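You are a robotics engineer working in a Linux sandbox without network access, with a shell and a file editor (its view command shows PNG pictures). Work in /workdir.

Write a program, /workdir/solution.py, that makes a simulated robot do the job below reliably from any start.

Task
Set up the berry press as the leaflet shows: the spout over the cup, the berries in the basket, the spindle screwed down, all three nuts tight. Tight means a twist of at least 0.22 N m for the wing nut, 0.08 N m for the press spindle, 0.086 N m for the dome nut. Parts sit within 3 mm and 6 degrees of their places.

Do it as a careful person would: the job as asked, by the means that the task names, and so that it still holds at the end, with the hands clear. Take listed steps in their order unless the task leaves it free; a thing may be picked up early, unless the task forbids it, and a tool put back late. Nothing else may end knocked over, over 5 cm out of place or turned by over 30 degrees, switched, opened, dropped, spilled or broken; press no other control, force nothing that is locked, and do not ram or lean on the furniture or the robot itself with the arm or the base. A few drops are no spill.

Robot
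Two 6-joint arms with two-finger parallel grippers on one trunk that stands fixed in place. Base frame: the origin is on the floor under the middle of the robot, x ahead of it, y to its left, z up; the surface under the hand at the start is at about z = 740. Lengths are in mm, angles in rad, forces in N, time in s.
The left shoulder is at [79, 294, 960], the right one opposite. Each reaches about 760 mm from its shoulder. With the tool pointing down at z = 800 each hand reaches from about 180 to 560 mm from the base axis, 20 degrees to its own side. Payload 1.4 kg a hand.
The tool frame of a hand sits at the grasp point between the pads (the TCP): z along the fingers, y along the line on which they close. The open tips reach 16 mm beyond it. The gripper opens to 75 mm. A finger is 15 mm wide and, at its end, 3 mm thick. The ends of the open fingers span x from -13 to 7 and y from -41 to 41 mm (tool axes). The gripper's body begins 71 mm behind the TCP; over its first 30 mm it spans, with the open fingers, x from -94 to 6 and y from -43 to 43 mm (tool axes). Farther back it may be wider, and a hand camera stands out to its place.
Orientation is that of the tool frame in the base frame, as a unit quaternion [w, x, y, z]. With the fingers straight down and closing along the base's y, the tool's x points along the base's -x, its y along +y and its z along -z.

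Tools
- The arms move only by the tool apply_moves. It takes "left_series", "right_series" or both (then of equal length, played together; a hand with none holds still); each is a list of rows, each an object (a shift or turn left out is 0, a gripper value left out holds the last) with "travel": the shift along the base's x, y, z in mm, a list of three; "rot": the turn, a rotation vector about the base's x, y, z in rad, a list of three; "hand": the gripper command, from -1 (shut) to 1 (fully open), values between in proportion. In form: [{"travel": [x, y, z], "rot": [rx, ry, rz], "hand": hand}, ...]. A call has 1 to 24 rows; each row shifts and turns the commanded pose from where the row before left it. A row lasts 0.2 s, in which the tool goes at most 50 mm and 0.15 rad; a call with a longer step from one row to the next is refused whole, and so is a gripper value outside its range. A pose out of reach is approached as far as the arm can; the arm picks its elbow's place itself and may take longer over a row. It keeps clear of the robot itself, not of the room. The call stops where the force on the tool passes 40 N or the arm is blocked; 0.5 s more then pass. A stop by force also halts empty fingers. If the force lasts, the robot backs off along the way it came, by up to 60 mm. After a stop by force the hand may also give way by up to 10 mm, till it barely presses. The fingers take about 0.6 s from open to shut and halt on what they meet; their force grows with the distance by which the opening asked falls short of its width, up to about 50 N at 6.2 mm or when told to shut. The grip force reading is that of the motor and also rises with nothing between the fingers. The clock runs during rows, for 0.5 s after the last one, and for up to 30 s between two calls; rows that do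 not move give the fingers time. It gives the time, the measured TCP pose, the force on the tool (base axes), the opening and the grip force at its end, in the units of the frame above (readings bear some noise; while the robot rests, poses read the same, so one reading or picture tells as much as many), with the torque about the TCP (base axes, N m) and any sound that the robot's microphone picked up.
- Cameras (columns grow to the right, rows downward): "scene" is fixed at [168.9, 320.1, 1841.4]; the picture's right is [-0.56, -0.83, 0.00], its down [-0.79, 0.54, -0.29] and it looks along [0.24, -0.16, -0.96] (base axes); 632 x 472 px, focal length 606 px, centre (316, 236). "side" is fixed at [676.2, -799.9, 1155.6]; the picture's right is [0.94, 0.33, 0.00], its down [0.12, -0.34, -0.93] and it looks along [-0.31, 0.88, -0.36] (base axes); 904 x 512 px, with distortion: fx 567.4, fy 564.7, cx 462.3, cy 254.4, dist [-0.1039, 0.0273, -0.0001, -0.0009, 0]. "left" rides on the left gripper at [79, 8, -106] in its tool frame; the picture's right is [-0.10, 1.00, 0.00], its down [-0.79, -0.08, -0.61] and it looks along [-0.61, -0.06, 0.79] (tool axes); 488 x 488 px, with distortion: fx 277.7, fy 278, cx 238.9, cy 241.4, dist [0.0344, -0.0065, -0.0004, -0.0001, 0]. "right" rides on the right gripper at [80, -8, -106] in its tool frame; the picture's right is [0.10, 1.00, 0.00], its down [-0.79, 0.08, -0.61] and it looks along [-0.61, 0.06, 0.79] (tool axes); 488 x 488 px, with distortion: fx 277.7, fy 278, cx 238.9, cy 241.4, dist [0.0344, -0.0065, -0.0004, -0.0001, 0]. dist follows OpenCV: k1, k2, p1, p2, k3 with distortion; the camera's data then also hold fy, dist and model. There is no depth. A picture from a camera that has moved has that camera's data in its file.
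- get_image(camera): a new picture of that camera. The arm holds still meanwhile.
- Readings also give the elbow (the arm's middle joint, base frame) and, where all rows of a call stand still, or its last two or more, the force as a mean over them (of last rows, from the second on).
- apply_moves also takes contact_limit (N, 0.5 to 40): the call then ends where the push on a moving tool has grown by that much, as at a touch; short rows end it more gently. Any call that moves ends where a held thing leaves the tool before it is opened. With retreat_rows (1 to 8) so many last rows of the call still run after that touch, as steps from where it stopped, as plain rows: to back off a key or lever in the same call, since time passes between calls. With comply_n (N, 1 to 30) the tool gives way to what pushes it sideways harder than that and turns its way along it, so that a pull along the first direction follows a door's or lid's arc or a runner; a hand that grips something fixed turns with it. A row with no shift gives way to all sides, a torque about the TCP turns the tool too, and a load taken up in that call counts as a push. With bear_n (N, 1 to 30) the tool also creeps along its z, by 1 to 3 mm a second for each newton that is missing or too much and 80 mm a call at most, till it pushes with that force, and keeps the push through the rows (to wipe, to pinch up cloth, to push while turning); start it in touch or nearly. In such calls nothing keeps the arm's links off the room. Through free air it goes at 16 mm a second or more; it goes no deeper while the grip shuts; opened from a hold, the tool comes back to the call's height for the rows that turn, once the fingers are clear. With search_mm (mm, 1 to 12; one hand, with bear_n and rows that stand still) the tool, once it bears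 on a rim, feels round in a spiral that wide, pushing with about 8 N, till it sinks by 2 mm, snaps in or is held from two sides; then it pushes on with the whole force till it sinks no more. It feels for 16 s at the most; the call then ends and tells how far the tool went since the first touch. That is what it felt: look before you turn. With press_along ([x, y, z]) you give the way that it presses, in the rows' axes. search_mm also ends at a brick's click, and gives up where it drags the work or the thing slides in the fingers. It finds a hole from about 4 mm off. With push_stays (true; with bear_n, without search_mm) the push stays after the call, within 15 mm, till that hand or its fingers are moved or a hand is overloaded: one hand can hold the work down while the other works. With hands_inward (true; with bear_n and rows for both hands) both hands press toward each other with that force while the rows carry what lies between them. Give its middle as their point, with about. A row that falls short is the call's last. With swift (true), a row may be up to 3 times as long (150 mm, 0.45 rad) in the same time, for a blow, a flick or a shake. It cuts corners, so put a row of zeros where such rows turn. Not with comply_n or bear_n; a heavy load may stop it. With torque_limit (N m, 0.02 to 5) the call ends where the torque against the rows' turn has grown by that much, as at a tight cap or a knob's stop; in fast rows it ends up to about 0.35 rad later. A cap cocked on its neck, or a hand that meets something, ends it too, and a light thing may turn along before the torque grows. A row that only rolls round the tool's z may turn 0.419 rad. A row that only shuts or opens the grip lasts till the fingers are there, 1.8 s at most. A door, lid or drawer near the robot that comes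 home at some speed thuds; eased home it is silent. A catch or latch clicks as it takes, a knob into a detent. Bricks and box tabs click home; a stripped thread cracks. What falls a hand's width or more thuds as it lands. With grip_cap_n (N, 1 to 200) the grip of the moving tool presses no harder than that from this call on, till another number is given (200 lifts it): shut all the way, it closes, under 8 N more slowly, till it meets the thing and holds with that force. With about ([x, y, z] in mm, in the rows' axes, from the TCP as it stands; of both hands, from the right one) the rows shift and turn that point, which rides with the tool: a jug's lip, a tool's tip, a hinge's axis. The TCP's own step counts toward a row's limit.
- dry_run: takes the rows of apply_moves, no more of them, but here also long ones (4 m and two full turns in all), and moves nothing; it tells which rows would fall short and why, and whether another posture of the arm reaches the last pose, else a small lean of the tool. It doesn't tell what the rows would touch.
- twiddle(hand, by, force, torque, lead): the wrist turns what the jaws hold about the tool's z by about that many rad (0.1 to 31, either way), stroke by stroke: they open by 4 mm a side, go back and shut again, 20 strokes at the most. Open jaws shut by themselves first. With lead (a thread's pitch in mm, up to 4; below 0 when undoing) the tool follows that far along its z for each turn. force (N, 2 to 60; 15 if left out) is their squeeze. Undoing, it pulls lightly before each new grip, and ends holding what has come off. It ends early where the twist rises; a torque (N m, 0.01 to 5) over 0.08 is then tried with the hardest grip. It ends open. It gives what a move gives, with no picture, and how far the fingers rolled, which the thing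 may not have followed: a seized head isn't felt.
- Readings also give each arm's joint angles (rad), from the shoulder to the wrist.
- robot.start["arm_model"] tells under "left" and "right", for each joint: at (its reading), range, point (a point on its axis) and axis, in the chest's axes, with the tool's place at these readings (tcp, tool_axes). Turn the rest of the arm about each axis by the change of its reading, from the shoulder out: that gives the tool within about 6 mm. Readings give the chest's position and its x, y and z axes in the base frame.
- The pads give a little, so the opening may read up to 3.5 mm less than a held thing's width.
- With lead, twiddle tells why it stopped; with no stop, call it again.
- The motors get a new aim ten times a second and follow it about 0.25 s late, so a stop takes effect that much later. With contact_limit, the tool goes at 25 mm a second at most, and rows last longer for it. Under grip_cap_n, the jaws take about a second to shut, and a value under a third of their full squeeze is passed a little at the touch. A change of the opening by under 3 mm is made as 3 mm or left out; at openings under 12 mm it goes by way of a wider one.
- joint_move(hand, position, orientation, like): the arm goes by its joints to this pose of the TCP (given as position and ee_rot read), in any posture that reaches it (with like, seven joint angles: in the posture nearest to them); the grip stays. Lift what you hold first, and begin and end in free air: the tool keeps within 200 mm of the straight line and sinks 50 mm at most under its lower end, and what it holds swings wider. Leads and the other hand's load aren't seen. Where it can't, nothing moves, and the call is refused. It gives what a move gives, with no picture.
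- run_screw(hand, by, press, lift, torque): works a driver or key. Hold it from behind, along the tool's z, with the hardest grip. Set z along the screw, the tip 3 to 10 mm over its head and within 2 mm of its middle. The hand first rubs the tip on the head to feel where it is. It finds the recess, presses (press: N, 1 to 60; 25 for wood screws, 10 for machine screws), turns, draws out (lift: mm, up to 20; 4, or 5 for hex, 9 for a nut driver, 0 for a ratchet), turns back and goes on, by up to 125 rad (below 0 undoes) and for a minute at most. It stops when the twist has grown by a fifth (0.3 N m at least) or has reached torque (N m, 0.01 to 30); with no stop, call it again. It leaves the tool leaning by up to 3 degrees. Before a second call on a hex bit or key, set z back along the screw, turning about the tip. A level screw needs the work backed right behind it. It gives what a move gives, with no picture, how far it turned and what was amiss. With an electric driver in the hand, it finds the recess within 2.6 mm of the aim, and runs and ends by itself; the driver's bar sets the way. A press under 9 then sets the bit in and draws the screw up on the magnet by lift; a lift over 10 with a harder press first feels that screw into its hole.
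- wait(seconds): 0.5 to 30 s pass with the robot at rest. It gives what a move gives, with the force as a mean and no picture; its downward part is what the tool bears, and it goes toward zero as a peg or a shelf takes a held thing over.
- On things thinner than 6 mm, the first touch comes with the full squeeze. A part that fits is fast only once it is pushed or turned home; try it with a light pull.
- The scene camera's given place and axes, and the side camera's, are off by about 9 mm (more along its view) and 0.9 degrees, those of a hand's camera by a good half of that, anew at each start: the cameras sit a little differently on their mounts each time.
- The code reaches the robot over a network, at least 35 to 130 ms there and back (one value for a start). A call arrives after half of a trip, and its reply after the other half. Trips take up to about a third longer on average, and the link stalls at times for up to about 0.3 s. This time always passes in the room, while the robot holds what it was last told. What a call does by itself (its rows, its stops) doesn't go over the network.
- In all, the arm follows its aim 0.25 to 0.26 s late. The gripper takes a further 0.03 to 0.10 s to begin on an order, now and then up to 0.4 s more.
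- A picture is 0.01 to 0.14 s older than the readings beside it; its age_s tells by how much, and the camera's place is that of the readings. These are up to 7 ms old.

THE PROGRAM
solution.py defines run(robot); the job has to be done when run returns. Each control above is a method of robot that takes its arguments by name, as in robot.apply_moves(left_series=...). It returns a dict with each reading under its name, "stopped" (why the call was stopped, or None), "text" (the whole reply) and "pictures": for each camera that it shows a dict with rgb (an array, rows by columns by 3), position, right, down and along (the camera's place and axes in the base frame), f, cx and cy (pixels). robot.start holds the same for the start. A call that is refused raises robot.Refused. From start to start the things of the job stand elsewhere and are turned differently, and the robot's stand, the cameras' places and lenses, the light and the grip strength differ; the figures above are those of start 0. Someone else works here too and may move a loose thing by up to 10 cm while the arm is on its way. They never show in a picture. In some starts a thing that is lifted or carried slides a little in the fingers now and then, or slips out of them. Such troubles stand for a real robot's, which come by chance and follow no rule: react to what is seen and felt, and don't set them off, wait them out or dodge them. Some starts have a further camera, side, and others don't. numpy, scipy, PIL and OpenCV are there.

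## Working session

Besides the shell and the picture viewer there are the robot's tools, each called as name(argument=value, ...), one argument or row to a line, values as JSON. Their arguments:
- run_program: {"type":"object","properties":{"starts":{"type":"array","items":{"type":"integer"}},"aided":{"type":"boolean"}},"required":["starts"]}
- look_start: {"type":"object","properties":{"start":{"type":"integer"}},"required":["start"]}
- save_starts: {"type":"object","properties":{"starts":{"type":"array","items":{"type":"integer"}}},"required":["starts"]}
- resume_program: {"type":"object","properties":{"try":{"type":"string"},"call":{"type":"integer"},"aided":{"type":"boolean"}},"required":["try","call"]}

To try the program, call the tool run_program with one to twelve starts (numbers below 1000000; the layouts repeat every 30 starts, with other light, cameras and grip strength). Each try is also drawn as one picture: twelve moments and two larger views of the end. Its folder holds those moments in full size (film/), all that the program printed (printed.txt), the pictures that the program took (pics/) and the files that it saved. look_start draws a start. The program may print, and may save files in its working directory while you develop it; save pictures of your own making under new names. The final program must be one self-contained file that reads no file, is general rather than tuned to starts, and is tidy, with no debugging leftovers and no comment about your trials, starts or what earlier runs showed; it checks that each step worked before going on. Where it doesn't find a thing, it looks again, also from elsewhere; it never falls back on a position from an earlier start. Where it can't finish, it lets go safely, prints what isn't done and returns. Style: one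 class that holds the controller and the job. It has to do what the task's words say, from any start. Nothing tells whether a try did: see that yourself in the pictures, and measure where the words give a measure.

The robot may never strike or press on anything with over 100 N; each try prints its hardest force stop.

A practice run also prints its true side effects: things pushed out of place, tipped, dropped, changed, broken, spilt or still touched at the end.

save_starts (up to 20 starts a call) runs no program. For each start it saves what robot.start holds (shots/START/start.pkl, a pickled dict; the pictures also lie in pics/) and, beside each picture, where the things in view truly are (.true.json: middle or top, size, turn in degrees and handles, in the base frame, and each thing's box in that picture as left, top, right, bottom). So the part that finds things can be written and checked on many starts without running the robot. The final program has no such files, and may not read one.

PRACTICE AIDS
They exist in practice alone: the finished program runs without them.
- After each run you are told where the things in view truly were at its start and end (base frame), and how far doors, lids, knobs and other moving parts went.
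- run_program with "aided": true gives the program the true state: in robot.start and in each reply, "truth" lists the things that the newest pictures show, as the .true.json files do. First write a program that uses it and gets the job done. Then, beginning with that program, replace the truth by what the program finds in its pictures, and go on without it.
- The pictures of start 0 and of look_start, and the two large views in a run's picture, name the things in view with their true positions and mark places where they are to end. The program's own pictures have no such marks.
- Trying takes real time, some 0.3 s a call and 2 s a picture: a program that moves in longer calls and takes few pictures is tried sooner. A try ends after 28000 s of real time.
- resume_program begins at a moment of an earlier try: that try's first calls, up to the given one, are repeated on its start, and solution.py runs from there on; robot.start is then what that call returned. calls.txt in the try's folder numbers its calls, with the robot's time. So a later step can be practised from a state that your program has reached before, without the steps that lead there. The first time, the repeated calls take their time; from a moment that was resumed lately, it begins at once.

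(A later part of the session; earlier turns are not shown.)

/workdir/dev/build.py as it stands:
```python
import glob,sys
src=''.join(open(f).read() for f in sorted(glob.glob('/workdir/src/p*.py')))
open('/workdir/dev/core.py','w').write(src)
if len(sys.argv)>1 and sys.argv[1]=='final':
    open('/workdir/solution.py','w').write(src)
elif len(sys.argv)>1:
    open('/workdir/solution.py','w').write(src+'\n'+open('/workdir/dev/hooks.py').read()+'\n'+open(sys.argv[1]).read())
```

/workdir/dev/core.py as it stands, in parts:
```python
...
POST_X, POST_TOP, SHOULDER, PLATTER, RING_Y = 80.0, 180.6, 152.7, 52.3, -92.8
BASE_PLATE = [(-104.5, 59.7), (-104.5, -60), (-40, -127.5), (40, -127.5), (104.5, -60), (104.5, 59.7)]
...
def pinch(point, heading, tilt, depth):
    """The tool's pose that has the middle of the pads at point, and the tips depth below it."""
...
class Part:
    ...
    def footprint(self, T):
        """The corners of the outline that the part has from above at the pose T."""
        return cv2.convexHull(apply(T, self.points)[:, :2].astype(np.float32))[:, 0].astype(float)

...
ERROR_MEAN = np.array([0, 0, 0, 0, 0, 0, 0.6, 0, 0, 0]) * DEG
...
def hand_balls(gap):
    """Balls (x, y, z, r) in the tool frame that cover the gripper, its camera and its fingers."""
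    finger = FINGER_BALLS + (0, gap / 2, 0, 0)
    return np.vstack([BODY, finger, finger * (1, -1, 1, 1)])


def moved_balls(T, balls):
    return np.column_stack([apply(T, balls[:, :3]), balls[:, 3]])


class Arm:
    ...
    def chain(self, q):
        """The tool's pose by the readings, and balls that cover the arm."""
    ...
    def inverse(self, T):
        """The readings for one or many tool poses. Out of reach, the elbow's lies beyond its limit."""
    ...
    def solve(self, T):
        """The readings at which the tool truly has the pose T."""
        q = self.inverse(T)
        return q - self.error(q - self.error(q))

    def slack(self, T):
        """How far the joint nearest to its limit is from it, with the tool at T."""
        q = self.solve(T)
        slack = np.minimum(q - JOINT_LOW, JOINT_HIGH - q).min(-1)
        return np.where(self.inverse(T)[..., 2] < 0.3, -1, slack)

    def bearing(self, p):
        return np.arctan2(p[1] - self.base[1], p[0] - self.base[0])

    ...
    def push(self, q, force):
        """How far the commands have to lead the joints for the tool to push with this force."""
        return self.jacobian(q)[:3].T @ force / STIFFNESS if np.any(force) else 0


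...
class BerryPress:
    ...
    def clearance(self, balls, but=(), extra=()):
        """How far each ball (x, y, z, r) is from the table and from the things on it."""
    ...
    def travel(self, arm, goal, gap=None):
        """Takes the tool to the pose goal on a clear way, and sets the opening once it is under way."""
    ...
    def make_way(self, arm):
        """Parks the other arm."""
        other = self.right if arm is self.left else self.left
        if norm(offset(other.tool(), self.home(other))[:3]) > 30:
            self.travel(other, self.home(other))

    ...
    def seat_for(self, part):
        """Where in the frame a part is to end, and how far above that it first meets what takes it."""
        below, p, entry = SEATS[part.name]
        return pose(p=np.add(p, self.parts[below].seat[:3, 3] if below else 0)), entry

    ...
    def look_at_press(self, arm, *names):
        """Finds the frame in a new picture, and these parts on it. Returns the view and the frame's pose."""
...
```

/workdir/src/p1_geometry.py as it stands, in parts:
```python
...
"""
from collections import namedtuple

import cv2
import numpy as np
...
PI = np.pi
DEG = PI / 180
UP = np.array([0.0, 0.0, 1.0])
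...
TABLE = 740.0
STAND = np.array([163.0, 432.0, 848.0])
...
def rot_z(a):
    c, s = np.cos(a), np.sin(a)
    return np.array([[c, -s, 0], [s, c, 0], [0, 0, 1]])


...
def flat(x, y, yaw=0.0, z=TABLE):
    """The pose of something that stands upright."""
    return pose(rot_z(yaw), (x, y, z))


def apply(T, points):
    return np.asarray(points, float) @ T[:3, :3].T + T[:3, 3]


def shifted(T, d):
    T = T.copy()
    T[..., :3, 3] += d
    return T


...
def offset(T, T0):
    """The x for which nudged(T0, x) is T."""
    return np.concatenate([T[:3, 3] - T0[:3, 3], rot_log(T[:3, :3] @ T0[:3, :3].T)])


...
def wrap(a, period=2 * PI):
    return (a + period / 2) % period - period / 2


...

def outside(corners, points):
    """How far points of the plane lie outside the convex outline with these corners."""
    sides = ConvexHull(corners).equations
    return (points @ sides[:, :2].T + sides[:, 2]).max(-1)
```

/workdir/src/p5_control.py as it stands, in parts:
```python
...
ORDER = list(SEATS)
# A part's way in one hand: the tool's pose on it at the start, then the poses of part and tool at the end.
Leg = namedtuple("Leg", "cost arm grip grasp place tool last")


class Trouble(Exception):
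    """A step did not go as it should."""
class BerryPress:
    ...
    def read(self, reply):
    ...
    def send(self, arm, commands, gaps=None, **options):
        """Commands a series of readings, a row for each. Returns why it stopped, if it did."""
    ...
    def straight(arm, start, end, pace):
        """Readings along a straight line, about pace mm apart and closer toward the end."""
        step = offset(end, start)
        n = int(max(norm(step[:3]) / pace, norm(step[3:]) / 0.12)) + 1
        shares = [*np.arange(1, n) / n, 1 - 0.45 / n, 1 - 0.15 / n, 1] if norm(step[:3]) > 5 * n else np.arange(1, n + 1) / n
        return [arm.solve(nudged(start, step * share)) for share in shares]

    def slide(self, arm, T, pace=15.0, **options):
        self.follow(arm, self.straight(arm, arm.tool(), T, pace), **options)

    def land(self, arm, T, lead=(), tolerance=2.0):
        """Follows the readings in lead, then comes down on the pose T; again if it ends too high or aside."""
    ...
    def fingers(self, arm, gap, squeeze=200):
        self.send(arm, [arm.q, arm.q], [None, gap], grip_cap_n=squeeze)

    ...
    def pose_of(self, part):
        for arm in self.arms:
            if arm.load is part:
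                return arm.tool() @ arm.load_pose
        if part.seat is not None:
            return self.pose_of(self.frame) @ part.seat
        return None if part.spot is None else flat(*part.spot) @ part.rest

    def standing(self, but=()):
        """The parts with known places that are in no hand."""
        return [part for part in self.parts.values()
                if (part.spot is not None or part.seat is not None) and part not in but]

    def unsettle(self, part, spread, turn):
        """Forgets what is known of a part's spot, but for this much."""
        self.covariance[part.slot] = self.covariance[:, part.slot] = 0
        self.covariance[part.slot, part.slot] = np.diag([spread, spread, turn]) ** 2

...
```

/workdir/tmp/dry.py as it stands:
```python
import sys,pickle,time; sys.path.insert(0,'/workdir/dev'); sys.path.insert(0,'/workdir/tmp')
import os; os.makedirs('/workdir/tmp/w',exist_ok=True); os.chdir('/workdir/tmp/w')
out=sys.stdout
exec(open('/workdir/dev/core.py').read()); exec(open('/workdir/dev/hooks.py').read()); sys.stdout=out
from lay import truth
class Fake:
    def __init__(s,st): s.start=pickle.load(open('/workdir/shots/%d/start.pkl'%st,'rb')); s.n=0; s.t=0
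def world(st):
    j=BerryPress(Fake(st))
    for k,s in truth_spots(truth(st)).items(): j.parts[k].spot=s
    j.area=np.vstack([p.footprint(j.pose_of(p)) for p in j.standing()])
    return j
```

View /workdir/tmp/a.jpg

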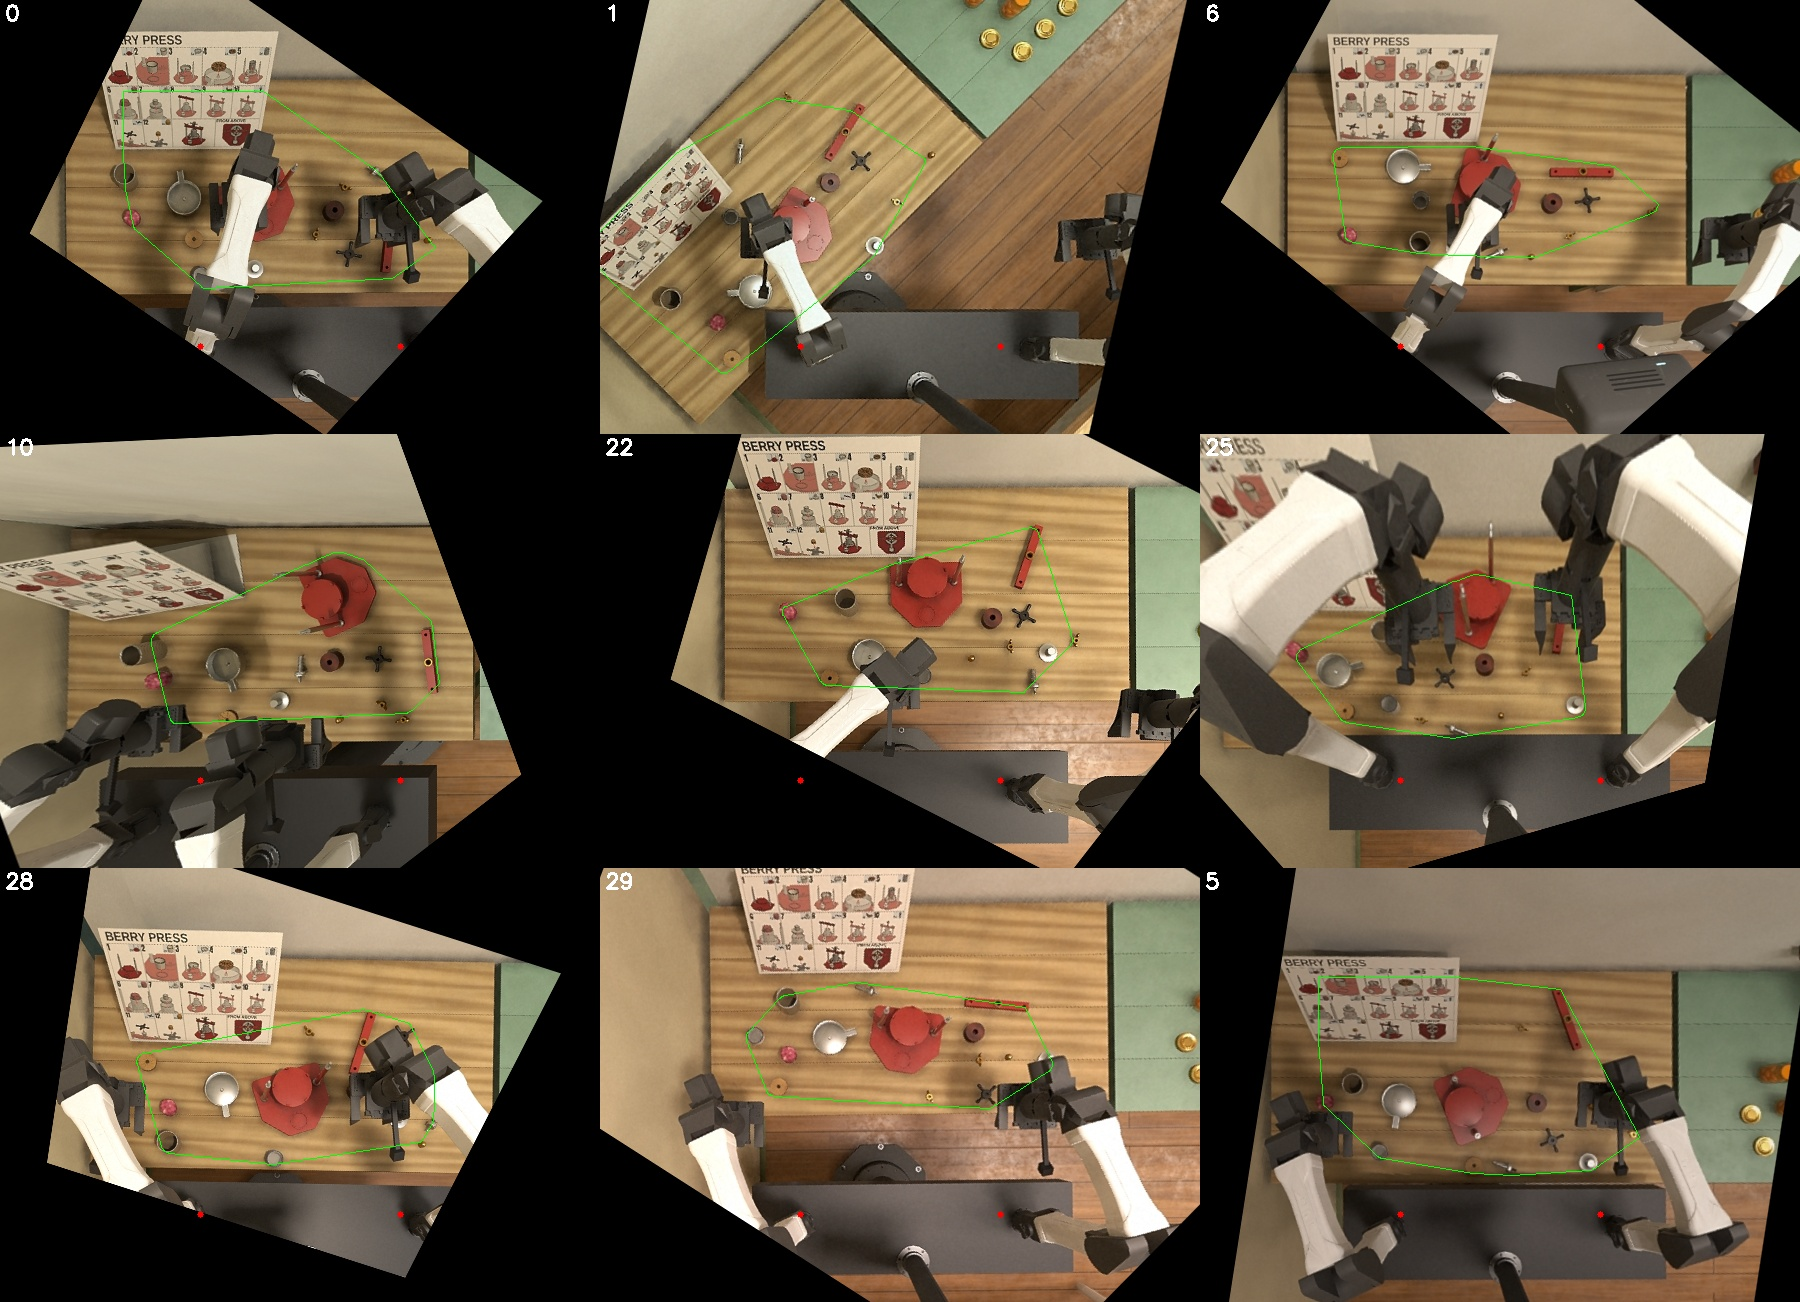

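```bash
cd /workdir && ls runs/0{10,11,12}*/pics | head -60; ls runs/033*/pics runs/034*/pics
```

```text
runs/010_start4/pics:
000_left.json
000_left.png
000_right.json
000_right.png
000_scene.json
000_scene.png
000_side.json
000_side.png
002_left.json
002_left.png
005_right.json
005_right.png
011_left.json
011_left.png
016_left.json
016_left.png
021_left.json
021_left.png
026_left.json
026_left.png
035_left.json
035_left.png
039_scene.json
039_scene.png
041_scene.json
041_scene.png
043_scene.json
043_scene.png
045_scene.json
045_scene.png
047_scene.json
047_scene.png
049_scene.json
049_scene.png
051_scene.json
051_scene.png
053_scene.json
053_scene.png
055_scene.json
055_scene.png
057_scene.json
057_scene.png
059_scene.json
059_scene.png
061_scene.json
061_scene.png
063_scene.json
063_scene.png

runs/011_start4/pics:
040_scene.json
040_scene.png
042_scene.json
042_scene.png
044_scene.json
044_scene.png
046_scene.json
046_scene.png
048_scene.json
runs/033_start3/pics:
420_left.json
420_left.png
424_right.json
424_right.png
426_right.json
426_right.png
432_right.json
432_right.png
437_right.json
437_right.png
444_right.json
444_right.png
445_right.json
445_right.png

runs/034_start3/pics:
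445_right.json
445_right.png
452_right.json
452_right.png
455_right.json
455_right.png
457_right.json
457_right.png
462_right.json
462_right.png
```

```bash
cd /workdir && python3 - <<'E'
import cv2,numpy as np
a=[cv2.imread('runs/010_start4/pics/%s.png'%n) for n in ('026_left','035_left')]
s=cv2.imread('shots/0/pics/000_side.png')
a=[cv2.resize(x[::-1,::-1],None,fx=1.5,fy=1.5,interpolation=cv2.INTER_CUBIC) for x in a]
s=cv2.resize(s[130:330,300:666],None,fx=4,fy=4,interpolation=cv2.INTER_CUBIC)
cv2.imwrite('tmp/a.jpg',np.vstack([np.hstack(a),s]))
E
```

```text
(no output)
```

View /workdir/tmp/a.jpg

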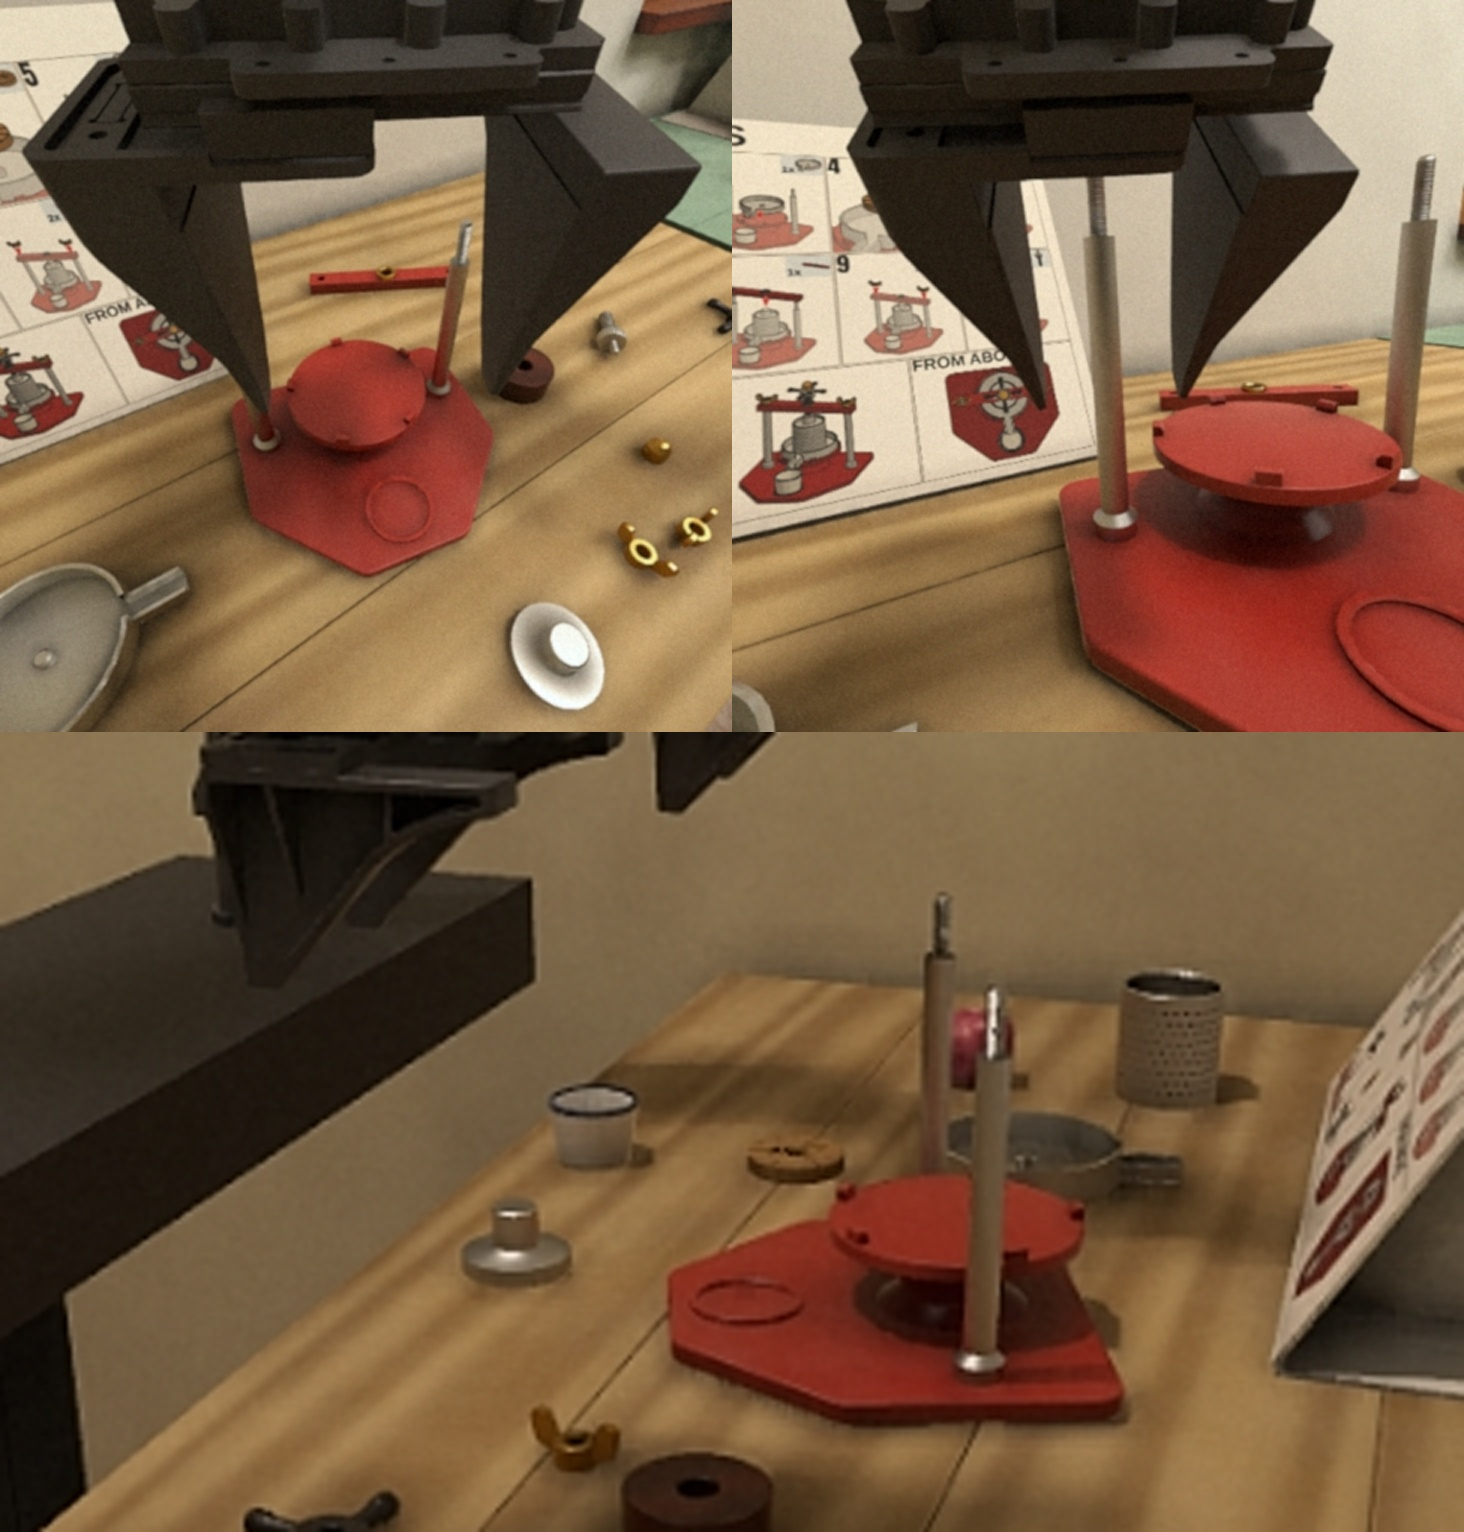

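```bash
cd /workdir && cut -c1-200 runs/011_start4/out.txt; cat dev/t_drag.py | head -30
```

```text
lift F [-0.2  1.4 -6.3] [-0.07, 0.0, -0.03] dev [ 1.26 -1.08  2.06 -0.41 -0.31 -0.01] lead [   0.  -62.  -41. -106.   -2.   -0.] [505.0, 56.0, 830.0] -102.0 0 None
[ 0.  0. 10.] F [  8.6  -2.6 -11.6] [-0.05, 0.19, 0.0] dev [14.12 -2.29  2.52 -0.99 -2.42  0.1 ] lead [  6. -84. -19. -65.  -1.   3.] [505.0, 56.0, 830.0] -102.0 0 None
[-4.2  0.7 10. ] F [ 5.  -0.7 -8.5] [-0.14, -0.06, 0.08] dev [10.01 -0.59  1.69 -0.79 -1.94  0.39] lead [ 10. -68. -17.  23. -18.   2.] [503.0, 57.0, 830.0] -100.0 0 None
[-7.2  0.9 10. ] F [13.6 -3.2 -9.5] [-0.09, -0.06, 0.17] dev [ 5.53  2.75  1.78 -0.26 -0.78  0.98] lead [ 17. -55.  -4.  57. -40.   0.] [499.0, 59.0, 830.0] -97.0 0 None
[-8.9  0.  10. ] F [12.   0.9 -7.2] [-0.17, 0.09, 0.0] dev [ 3.28  6.42  1.62  0.01 -0.06  1.76] lead [ 29. -48.   2.  68. -69.  -1.] [492.0, 61.0, 830.0] -94.0 0 None
[-9.9 -1.9 10. ] F [10.8  3.8 -5.6] [-0.26, 0.1, 0.0] dev [2.9  8.1  1.77 0.01 0.18 2.12] lead [  45.  -44.    4.   68. -106.    5.] [486.0, 63.0, 830.0] -90.0 0 None
[-10.8  -4.3  10. ] F [12.3  6.8 -5.2] [-0.12, 0.02, 0.0] dev [-0.13  8.65  2.32  0.3   0.83  1.56] lead [  61.  -37.    6.   49. -143.   25.] [477.0, 63.0, 830.0] -85.0 0 None
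[-10.7  -6.9  10. ] F [10.2  9.8 -4. ] [-0.2, 0.07, 0.05] dev [0.22 7.66 2.07 0.26 1.02 1.29] lead [  74.  -40.    9.   22. -179.   38.] [469.0, 62.0, 830.0] -80.0 0 None
[-10.8  -9.2  10. ] F [ 9.7 11.6 -2.3] [-0.21, 0.12, -0.01] dev [-0.5   4.66  2.54 -0.21  1.15  1.11] lead [  81.  -38.    7.    2. -209.   42.] [461.0, 60.0, 830.0] -75.0 0 None
[-10.6 -10.6  10. ] F [ 7.2 11.9 -3.7] [-0.1, -0.15, 0.03] dev [-1.53  0.34  2.77 -0.46  0.99  0.55] lead [  77.  -36.    2.   -9. -226.   47.] [452.0, 56.0, 830.0] -70.0 0 None
[-10.2 -10.7  10. ] F [ 8.2  9.3 -3.1] [0.19, 0.07, 0.17] dev [-1.23 -3.85  2.82 -0.57  1.02 -0.59] lead [  69.  -40.    7.  -25. -214.   56.] [444.0, 54.0, 830.0] -65.0 0 None
[-9.8 -9.6 10. ] F [10.4  6.7 -4.9] [0.2, -0.01, -0.05] dev [ 2.6  -6.73  2.95 -1.24  0.21 -0.88] lead [  61.  -46.    8.   -2. -187.   51.] [438.0, 52.0, 830.0] -62.0 0 None
[-10.6  -7.5  10. ] F [11.   6.  -4.7] [0.07, 0.02, -0.02] dev [ 0.3  -8.19  2.78 -1.29  0.45 -0.78] lead [  46.  -40.   12.   26. -164.   36.] [434.0, 50.0, 830.0] -59.0 0 None
[-10.7  -5.1  10. ] F [10.8  1.8 -6.6] [0.21, 0.02, 0.2] dev [ 0.29 -7.47  2.41 -1.19  0.33 -0.73] lead [  36.  -38.   13.   53. -129.   27.] [434.0, 50.0, 830.0] -59.0 0 None
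[-10.8  -2.8  10. ] F [11.5 -0.9 -6.5] [0.3, 0.09, 0.16] dev [ 0.27 -6.75  2.45 -1.11  0.18 -0.69] lead [ 27. -34.  15.  77. -97.  20.] [434.0, 50.0, 830.0] -59.0 0 None
[-10.8  -0.8  10. ] F [10.6 -2.7 -7.2] [0.25, -0.03, 0.17] dev [ 0.17 -6.05  2.17 -0.9   0.15 -0.61] lead [ 18. -33.  18.  96. -71.  12.] [433.0, 50.0, 830.0] -59.0 0 None
[-10.9   1.   10. ] F [13.2 -5.6 -2.2] [0.33, 0.17, 0.18] dev [ 0.28 -5.22  2.16 -0.85  0.14 -0.71] lead [ 12. -31.  20. 113. -41.   8.] [433.0, 50.0, 830.0] -59.0 0 None
rest F [ 0.7 -0.9  0.5] [0.14, 0.05, 0.07] dev [ 0.2   0.52 -0.1   0.01  0.    0.  ] lead [ 2. -0. -0.  0.  1.  1.] [433.0, 51.0, 830.0] -59.0 0 None
off F [ 2.1 -0.7 -0.3] [0.0, -0.05, -0.02] dev [-41.98  19.39  52.5   -0.16  -0.56  -0.12] lead [  7. -15.  13.   9.   7.  11.] [433.0, 51.0, 830.0] -59.0 0 None
def run(robot):
    robot = Counting(robot); j = BerryPress(robot)
    P = truth_poses(robot.start['truth']); F = P['frame']; j.place['frame'] = F; j.frame_places = [np.r_[F[:2, 3], yaw_of(F)]]
    for arm in j.arms:
        pics = [(robot.start['pictures'][arm.name], 75)]
        j.fingers(arm, 30); pics.append((robot.get_image(camera=arm.name)['pictures'][arm.name], 30)); j.fingers(arm, 75)
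        print('mount', j.fit_mount(arm, pics), show(offset(arm.mount, Arm(arm.name).mount)))
    def sight(arm, tag, radius=20, turn=4 * DEG):
        v = j.look(arm); T = j.sight_frame(arm, v, radius, turn)
        if T is None: print('no frame'); return
        overlay(v, [(SOLIDS['frame'], T, ())], tag); print('seen', show(offset(T, j.place['frame'])))
        t = time.time(); r = j.calibrate(); print('  cal', r.cost, arm.errors / DEG, j.frame_places[-1], time.time() - t)
    for arm in j.arms:
        b = arm.bearing(F[:3, 3]); u = rot_z(b)[:, 0]
        for k, (r, z, tilt, roll) in enumerate([(-60, 975, 15, 0), (-50, 975, 20, 60), (-50, 975, 20, -60), (-120, 960, 5, 0)]):
            T = pose(aim(b, tilt * DEG, roll * DEG), [*(F[:3, 3] + r * u)[:2], z])
            print(arm.name, 'reach', arm.reaches(T))
            if not arm.reaches(T): continue
            for i in range(3):
                j.slide(arm, T, pace=40); print('   miss', show(offset(arm.true_pose(), T)), (arm.lead.T * 1000).round())
            sight(arm, arm.name + str(k))
        j.slide(arm, pose(aim(0, 10 * DEG), (300, 400 * arm.side, 980)), pace=40)
    arm = j.left; F = j.place['frame']
    post = min((apply(F, (x, 0, 0)) for x in (-80, 80)), key=arm.distance); b = arm.bearing(post); u = rot_z(b)[:, 0]
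    G = pose(aim(b, 40 * DEG), post + 108 * UP + 4 * u)
    print('grasp', G[:3, 3], arm.solve(G))
    j.slide(arm, shifted(G, -110 * u + 100 * UP), pace=40, gap=45); j.settle(arm, shifted(G, -60 * u)); sight(arm, 'pre', 6, 0)
    j.settle(arm, G); j.fingers(arm, 0); print('gap', arm.gap, j.force(arm))
    save_state(j, 'state.pkl', G=G)
    rec = []
```

```bash
cd /workdir && cat > src/p9_drag.py <<'E'

    # ------------------------------------------------------------ bringing the frame within reach

    def shortfall(self, spots):
        """How far a frame at each of these spots stands beyond where the hands can screw on it."""
        along = np.stack([np.cos(spots[..., 2]), np.sin(spots[..., 2])], -1)
        points = spots[..., None, :2] + along[..., None, :] * [[-POST_X], [0], [POST_X]]
        distances = np.min([norm(points - arm.base[:2], axis=-1) for arm in self.arms], 0)
        return (distances - (440, 475, 440)).max(-1)

    @staticmethod
    def towed(spot, post, heading, length):
        """The spots of a frame whose post at this x is drawn so far this way: it follows like a trailer."""
        hitch = np.array([post, 15.0])
        bend = wrap(spot[2] + np.arctan2(hitch[1], hitch[0]) - heading)
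        yaw = spot[2] - bend + 2 * np.arctan(np.tan(bend / 2) * np.exp(-length / 170))
        x = spot[0] + post * (np.cos(spot[2]) - np.cos(yaw)) + length * np.cos(heading)
        y = spot[1] + post * (np.sin(spot[2]) - np.sin(yaw)) + length * np.sin(heading)
        return np.where(np.abs(bend)[..., None] < 115 * DEG, np.stack([x, y, yaw], -1), np.nan)

    @staticmethod
    def post_hold(arm, point):
        return pinch(np.array([point[0], point[1], TABLE + 108]), arm.bearing(point), 40 * DEG, 9)

    def plan_pulls(self):
        """The cheapest series of pulls that brings the frame within reach, and the parts in its way."""
        loose = [part for part in self.standing([self.frame]) if part.seat is None]
        outlines = [part.footprint(self.pose_of(part)) for part in loose]
        rims = np.array([corners[np.linspace(0, len(corners) - 1, 9).astype(int)] for corners in outlines])
        rims = np.concatenate([rims, (rims + np.roll(rims, 1, 1)) / 2], 1) @ (1, 1j)
        prices = np.array([3 if part.grip else 1e3 for part in loose])
        plate, feet = np.array(BASE_PLATE), np.array([80, -80, 50j, -70j])
        headings, lengths = np.meshgrid(np.arange(0, 2 * PI, 12 * DEG), np.arange(0, 261, 20.0), indexing="ij")
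        beam, best = [(0.0, self.frame.spot, np.zeros(len(loose), bool), [])], (np.inf,)
        for _ in range(3):
            options = []
            for (cost, spot, cleared, pulls), post in product(beam, (-POST_X, POST_X)):
                spots = self.towed(spot, post, headings, lengths)
                middle, turn = spots[..., :2] @ (1, 1j), np.exp(1j * spots[..., 2])
                gaps = outside(plate, planar((rims - middle[..., None, None]) / turn[..., None, None])).min(-1)
                struck = cleared | np.logical_or.accumulate(gaps < np.minimum(gaps[:, :1] - 2, 8 + lengths[..., None] / 10), 1)
                brink = outside(self.area, planar(middle[..., None] + turn[..., None] * feet)).max(-1)
                rear = (middle[..., None] + turn[..., None] * (plate @ (1, 1j))).real.min(-1) - STAND[0]
                able = (brink < np.maximum(brink[:, :1], -8)) & (rear > np.minimum(rear[:, :1] - 1, 45))
                able[:, 0] = True
                shortfall = self.shortfall(spots)
                costs = cost + 1.5 + lengths / 80 + (struck & ~cleared) @ prices
                for arm in self.arms:
                    way = np.abs(middle + turn * post - complex(*arm.base[:2]))
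                    within = np.logical_and.accumulate(able & (way > 260) & (way < 615), 1) & (lengths > 30)
                    hopes = np.where(within, costs + np.maximum(shortfall + 25, 0) / 12, np.inf)
                    for i, k in enumerate(hopes.argmin(1)):
                        pull = Pull(arm, post, headings[i, k], lengths[i, k], spots[i, :k + 1])
                        options.append((hopes[i, k], shortfall[i, k], costs[i, k], spots[i, k], struck[i, k], pulls + [pull]))
            beam = []
            for hope, shortfall, *state in sorted(options, key=lambda option: option[0]):
                if hope > 500 or len(beam) == 25:
                    break
                if self.can_pull(state[3][-1]):
                    beam.append(state)
                    if shortfall < -8 and hope < best[0]:
                        best = hope, state[3], [part for part, hit in zip(loose, state[2]) if hit]
        if len(best) == 1:
            raise Trouble("the frame cannot be brought within reach")
        return best[1:]

    def can_pull(self, pull):
        """Whether the hand and the arm have room at both ends of a pull."""
        for spot in pull.spots[[0, -1]]:
            frame = flat(*spot)
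            tool = self.post_hold(pull.arm, apply(frame, (pull.post, 0, 0)))
            seated = [part for part in self.standing() if part.seat is not None]
            extra = [(self.frame, frame)] + [(part, frame @ part.seat) for part in seated]
            balls = np.vstack([moved_balls(tool, hand_balls(40)), pull.arm.chain(pull.arm.solve(tool))[1]])
            if pull.arm.slack(tool) < 0.05 or self.clearance(balls, [self.frame, *seated], extra).min() < 4:
                return False
        return True

    def draw(self, pull):
        """Takes the frame by a post, eases its weight and draws it along."""
        arm, way, length = pull.arm, rot_z(pull.heading)[:, 0], min(pull.length, 140)
        self.make_way(arm)
        self.travel(arm, shifted(self.post_hold(arm, apply(self.pose_of(self.frame), (pull.post, 0, 0))), 50 * UP), 44)
        post = apply(self.look_at_press(arm)[1], (pull.post, 0, 0))
        start = self.post_hold(arm, post)
        self.land(arm, start, self.straight(arm, arm.tool(), shifted(start, 14 * UP), 15), 4)
        self.fingers(arm, 0)
        force, done = 10 * UP, 0.0
        while 9 < arm.gap < 18 and done < length - 6 and norm(force[:2]) < 24:
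            goal = self.post_hold(arm, post + min(done + 15, length + 4) * way)
            self.lean_on(arm, arm.solve(goal), force)
            miss = offset(goal, arm.tool())[:3] * (1, 1, 0)
            force = force + 0.12 * miss + 0.18 * (miss @ way) * way
            done = offset(self.post_hold(arm, post + done * way), arm.tool())[:3] @ -way + done
            print("   draw %.0f" % done, force, miss, self.force(arm))
        for _ in range(2):
            self.lean_on(arm, arm.q, 0)
        self.fingers(arm, 44)
        self.frame.spot = self.towed(self.frame.spot, pull.post, pull.heading, done)
        self.unsettle(self.frame, 12, 0.15)
        self.slide(arm, shifted(arm.tool(), 50 * UP))
        self.look_at_press(arm)
        if done < 15:
            raise Trouble("the frame does not follow")

    def lean_on(self, arm, q, force):
        """Eases the commands over to those that hold the readings q with this force."""
        if self.send(arm, np.linspace(arm.inverse(arm.command), q + arm.push(q, force), 4)[1:]):
            raise Trouble("the %s arm was stopped: %s" % (arm.name, self.reply["stopped"]))

    def bring_frame(self, needed):
        """Draws the frame within reach; unless that is needed now, only where nothing is in the way."""
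        for _ in range(14):
            if self.shortfall(self.frame.spot) < 0:
                return
            pulls, in_way = self.plan_pulls()
            print("PULLS", self.frame.spot, [(p.arm.name, p.post, round(p.heading / DEG), p.length) for p in pulls], [p.name for p in in_way])
            if not in_way:
                self.draw(pulls[0])
            elif needed:
                lanes = [np.vstack([apply(flat(*spot), [(x, y, 0) for x, y in BASE_PLATE])[:, :2] * 1.0 for spot in pull.spots])
                         for pull in pulls]
                self.set_aside(in_way[0], lanes)
            else:
                return
        raise Trouble("the frame is still out of reach")
E
python3 - <<'E'
import re
p='/workdir/src/p1_geometry.py'; s=open(p).read()
s=s.replace("from collections import namedtuple\n","from collections import namedtuple\nfrom itertools import product\n")
s=s.replace('''


def outside(corners''','''

def planar(numbers):
    """Complex numbers as points of the plane."""
    return np.stack([numbers.real, numbers.imag], -1)


def outside(corners''')
open(p,'w').write(s)
p='/workdir/src/p5_control.py'; s=open(p).read()
s=s.replace('''Leg = namedtuple("Leg", "cost arm grip grasp place tool last")
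''','''Leg = namedtuple("Leg", "cost arm grip grasp place tool last")
# A straight pull on the post at this x of the frame, and the spots through which the frame goes.
Pull = namedtuple("Pull", "arm post heading length spots")
''')
open(p,'w').write(s)
E
cat > tmp/pl.py <<'E'
exec(open('/workdir/tmp/dry.py').read())
for st in [int(a) for a in sys.argv[1:]] or range(30):
    j=world(st); out='%2d short %.0f '%(st,j.shortfall(j.frame.spot)); t=time.time()
    if j.shortfall(j.frame.spot)>=0:
        for k,n in enumerate(ORDER[:7]):
            try:
                pulls,w=j.plan_pulls()
                txt='%s %s'%([(p.arm.name[0],int(p.post),round(p.heading/DEG),int(p.length)) for p in pulls],[p.name for p in w])
            except Trouble as e: txt='NONE'; w=[1]
            if k==0 or not w or k==6: out+=' | before %s: %s'%(n,txt)
            if not w: out+=str(pulls[-1].spots[-1]); break
            j.parts[n].seat=j.seat_for(j.parts[n])[0]; j.parts[n].spot=None
    print(out,'%.1fs'%(time.time()-t),flush=True)
E
python3 dev/build.py; python3 tmp/pl.py 2>&1 | cut -c1-250
```

```text
<string>:1418: RuntimeWarning: invalid value encountered in divide
 0 short 83  | before cup: [('l', -80, 60, 40), ('l', 80, 180, 100)] [][444.84 148.84  -1.93] 2.0s
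 1 short -27  0.0s
 2 short -12  0.0s
 3 short -3  0.0s
 4 short 95  | before cup: NONE | before berries: [('l', -80, 132, 240), ('l', 80, 204, 40)] [][419.62 232.47  -1.18] 7.5s
 5 short -9  0.0s
 6 short 182  | before cup: [('l', -80, 204, 140), ('l', 80, 108, 100), ('l', -80, 252, 40)] ['plate', 'spindle'] | before yoke: [('l', -80, 120, 220), ('l', -80, 84, 60)] [][416.61 271.36  -0.91] 9.4s
 7 short 50  | before cup: [('l', 80, 156, 60)] [][417.32 102.06   0.88] 1.7s
 8 short 85  | before cup: [('l', 80, 132, 140)] [][411.06 106.69   1.18] 2.0s
 9 short 122  | before cup: [('l', 80, 120, 180)] ['disc'] | before basket: [('l', 80, 120, 180)] [][367.58 160.01   2.34] 5.8s
10 short 243  | before cup: [('r', -80, 240, 180), ('r', -80, 216, 120)] ['yoke', 'handle'] | before berries: [('r', -80, 96, 200), ('l', -80, 108, 260), ('l', 80, 204, 120)] [][443.97 209.71  -1.66] 5.7s
11 short 111  | before cup: NONE | before disc: [('l', -80, 144, 40), ('l', -80, 108, 260), ('l', 80, 192, 60)] [][425.67 217.01  -1.48] 4.2s
12 short 149  | before cup: [('l', -80, 156, 260), ('l', -80, 72, 60), ('l', 80, 216, 40)] ['disc', 'spindle'] | before plate: [('l', -80, 108, 260), ('l', -80, 156, 100), ('l', 80, 216, 80)] [][451.68 324.98  -1.27] 8.1s
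13 short 80  | before cup: NONE | before disc: [('l', 80, 108, 80), ('l', 80, 144, 100), ('l', 80, 84, 40)] [][424.31 220.64   1.79] 4.5s
14 short 120  | before cup: [('l', 80, 168, 200), ('l', -80, 120, 80)] ['plate'] | before disc: [('l', -80, 120, 160), ('l', 80, 192, 80)] [][476.92 255.27  -1.64] 4.2s
15 short 26  | before cup: [('l', -80, 96, 100)] [][393.98 133.86  -2.54] 1.4s
16 short 136  | before cup: [('l', -80, 228, 180)] [][397.78 -59.87   2.01] 1.4s
17 short 136  | before cup: [('l', -80, 240, 100), ('l', 80, 132, 80), ('l', 80, 96, 40)] [][398.78  29.63   1.13] 1.5s
18 short 98  | before cup: [('l', -80, 204, 100), ('l', 80, 132, 40)] [][377.96 128.57   0.49] 1.5s
19 short -29  0.0s
20 short 55  | before cup: NONE | before pan: [('l', -80, 180, 220), ('r', 80, 96, 40)] [][331.58  96.45  -0.24] 2.9s
21 short 67  | before cup: [('l', -80, 228, 80), ('l', 80, 132, 40)] [][395.86 158.19   0.61] 1.4s
22 short 215  | before cup: [('r', 80, 168, 160), ('r', 80, 228, 200), ('r', 80, 228, 40)] ['cup', 'dome'] | before yoke: [('r', 80, 180, 260), ('r', 80, 252, 140)] ['dome'] 5.8s
23 short 108  | before cup: [('l', 80, 216, 40), ('l', -80, 108, 100), ('l', -80, 132, 40)] [][427.15 149.15   4.02] 1.6s
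24 short 182  | before cup: [('l', 80, 108, 100), ('l', 80, 108, 200)] ['cup', 'pan', 'disc'] | before basket: [('r', 80, 108, 100), ('l', 80, 108, 200)] [][422.51 281.91  -4.27] 5.5s
25 short 199  | before cup: [('l', 80, 96, 260), ('l', 80, 132, 60)] ['basket'] | before berries: [('l', 80, 96, 260), ('l', 80, 132, 60)] [][446.61 314.1    1.89] 6.1s
26 short 66  | before cup: [('l', 80, 132, 140)] ['basket'] | before berries: [('l', 80, 120, 160)] [][448.46 298.75   1.78] 6.9s
27 short 21  | before cup: [('l', 80, 120, 40)] [][370.61 107.57   0.19] 1.8s
28 short 41  | before cup: [('l', 80, 192, 80)] [][397.87  23.87  -1.72] 1.6s
29 short 166  | before cup: NONE | before yoke: NONE 8.7s
```

```bash
cd /workdir && cat > tmp/pl2.py <<'E'
exec(open('/workdir/tmp/dry.py').read())
j=world(29); print(j.frame.spot, j.area[ConvexHull(j.area).vertices].round(), {k:p.spot.round() for k,p in j.parts.items() if p.spot is not None})
for n in ORDER[:6]: j.parts[n].seat=j.seat_for(j.parts[n])[0]; j.parts[n].spot=None
old=j.can_pull
def cp(p):
    r=old(p); print(p.arm.name,p.post,round(p.heading/DEG),p.length,p.spots[0],p.spots[-1],'%.0f'%j.shortfall(p.spots[-1]),r); return r
j.can_pull=cp
j.plan_pulls()
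E
python3 tmp/pl2.py 2>&1 | cut -c1-600 | head -50
```

```text
<string>:1418: RuntimeWarning: invalid value encountered in divide
[607.58 -11.32  -1.73] [[ 682. -375.]
 [ 756.  129.]
 [ 756.  129.]
 [ 717.  345.]
 [ 717.  347.]
 [ 716.  349.]
 [ 716.  351.]
 [ 715.  353.]
 [ 714.  354.]
 [ 713.  356.]
 [ 711.  358.]
 [ 710.  359.]
 [ 708.  361.]
 [ 608.  455.]
 [ 606.  456.]
 [ 605.  458.]
 [ 603.  459.]
 [ 601.  460.]
 [ 599.  460.]
 [ 597.  461.]
 [ 595.  461.]
 [ 593.  462.]
 [ 591.  462.]
 [ 589.  462.]
 [ 587.  462.]
 [ 585.  461.]
 [ 584.  461.]
 [ 582.  460.]
 [ 431.  400.]
 [ 430.  399.]
 [ 428.  398.]
 [ 426.  397.]
 [ 425.  396.]
 [ 423.  395.]
 [ 422.  393.]
 [ 421.  392.]
 [ 419.  390.]
 [ 418.  388.]
 [ 418.  386.]
 [ 417.  384.]
 [ 416.  383.]
 [ 416.  381.]
 [ 416.  379.]
 [ 386.  -82.]
 [ 379. -270.]
 [ 488. -444.]
 [ 489. -446.]
 [ 490. -448.]
 [ 492. -449.]
```

```bash
cd /workdir && cat > tmp/reach2.py <<'E'
exec(open('/workdir/tmp/dry.py').read())
j=world(3); arm=j.left
for e in (0,1,-1):
  arm.errors=ERROR_MEAN+e*np.array([0,1,1,1.5,2,0,0,0,0,0])*DEG
  for lean in (0,5,10,15,20,26):
    ds=np.arange(380,500,2)
    holds=np.array([pinch(np.array([0,0,TABLE+SHOULDER+15.5+7.8+7+10]),h*DEG,lean*DEG,3) for h in np.arange(-95,96,19)])
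    tools=np.array([shifted(holds,[arm.base[0]+d,arm.base[1],0]) for d in ds])
    s=arm.slack(tools); ok=s.min(1)>0.035
    print(e,lean,ds[ok].max() if ok.any() else None, s[30].round(2))
E
python3 tmp/reach2.py
```

```text
0 0 414 [ 0.12  0.06 -0.   -0.08 -0.17 -1.   -0.17 -0.08 -0.    0.06  0.12]
0 5 446 [0.1  0.1  0.1  0.09 0.08 0.08 0.08 0.09 0.1  0.1  0.1 ]
0 10 450 [0.08 0.14 0.19 0.23 0.25 0.26 0.25 0.23 0.19 0.14 0.08]
0 15 444 [0.05 0.17 0.27 0.35 0.4  0.42 0.4  0.35 0.27 0.17 0.05]
0 20 436 [0.02 0.19 0.35 0.47 0.55 0.57 0.55 0.47 0.35 0.19 0.02]
0 26 422 [-0.02  0.22  0.44  0.61  0.71  0.74  0.71  0.61  0.44  0.22 -0.02]
1 0 418 [ 0.15  0.09  0.02 -0.05 -0.14 -1.   -0.14 -0.05  0.02  0.09  0.15]
1 5 450 [0.13 0.13 0.12 0.12 0.11 0.11 0.11 0.12 0.12 0.13 0.13]
1 10 456 [0.11 0.16 0.21 0.26 0.28 0.29 0.28 0.26 0.21 0.16 0.11]
1 15 450 [0.08 0.19 0.3  0.38 0.43 0.45 0.43 0.38 0.3  0.19 0.08]
1 20 442 [0.05 0.22 0.37 0.5  0.57 0.6  0.57 0.5  0.37 0.22 0.05]
1 26 430 [0.   0.25 0.47 0.63 0.74 0.77 0.74 0.63 0.47 0.25 0.  ]
-1 0 408 [ 0.09  0.04 -0.03 -0.11 -0.19 -1.   -0.19 -0.11 -0.03  0.04  0.09]
-1 5 442 [0.08 0.08 0.07 0.06 0.06 0.06 0.06 0.06 0.07 0.08 0.08]
-1 10 444 [0.05 0.11 0.16 0.2  0.23 0.24 0.23 0.2  0.16 0.11 0.05]
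-1 15 436 [0.03 0.14 0.24 0.33 0.38 0.4  0.38 0.33 0.24 0.14 0.03]
-1 20 428 [-0.    0.17  0.32  0.44  0.52  0.55  0.52  0.44  0.32  0.17 -0.  ]
-1 26 414 [-0.05  0.2   0.41  0.58  0.68  0.72  0.68  0.58  0.41  0.2  -0.05]
```

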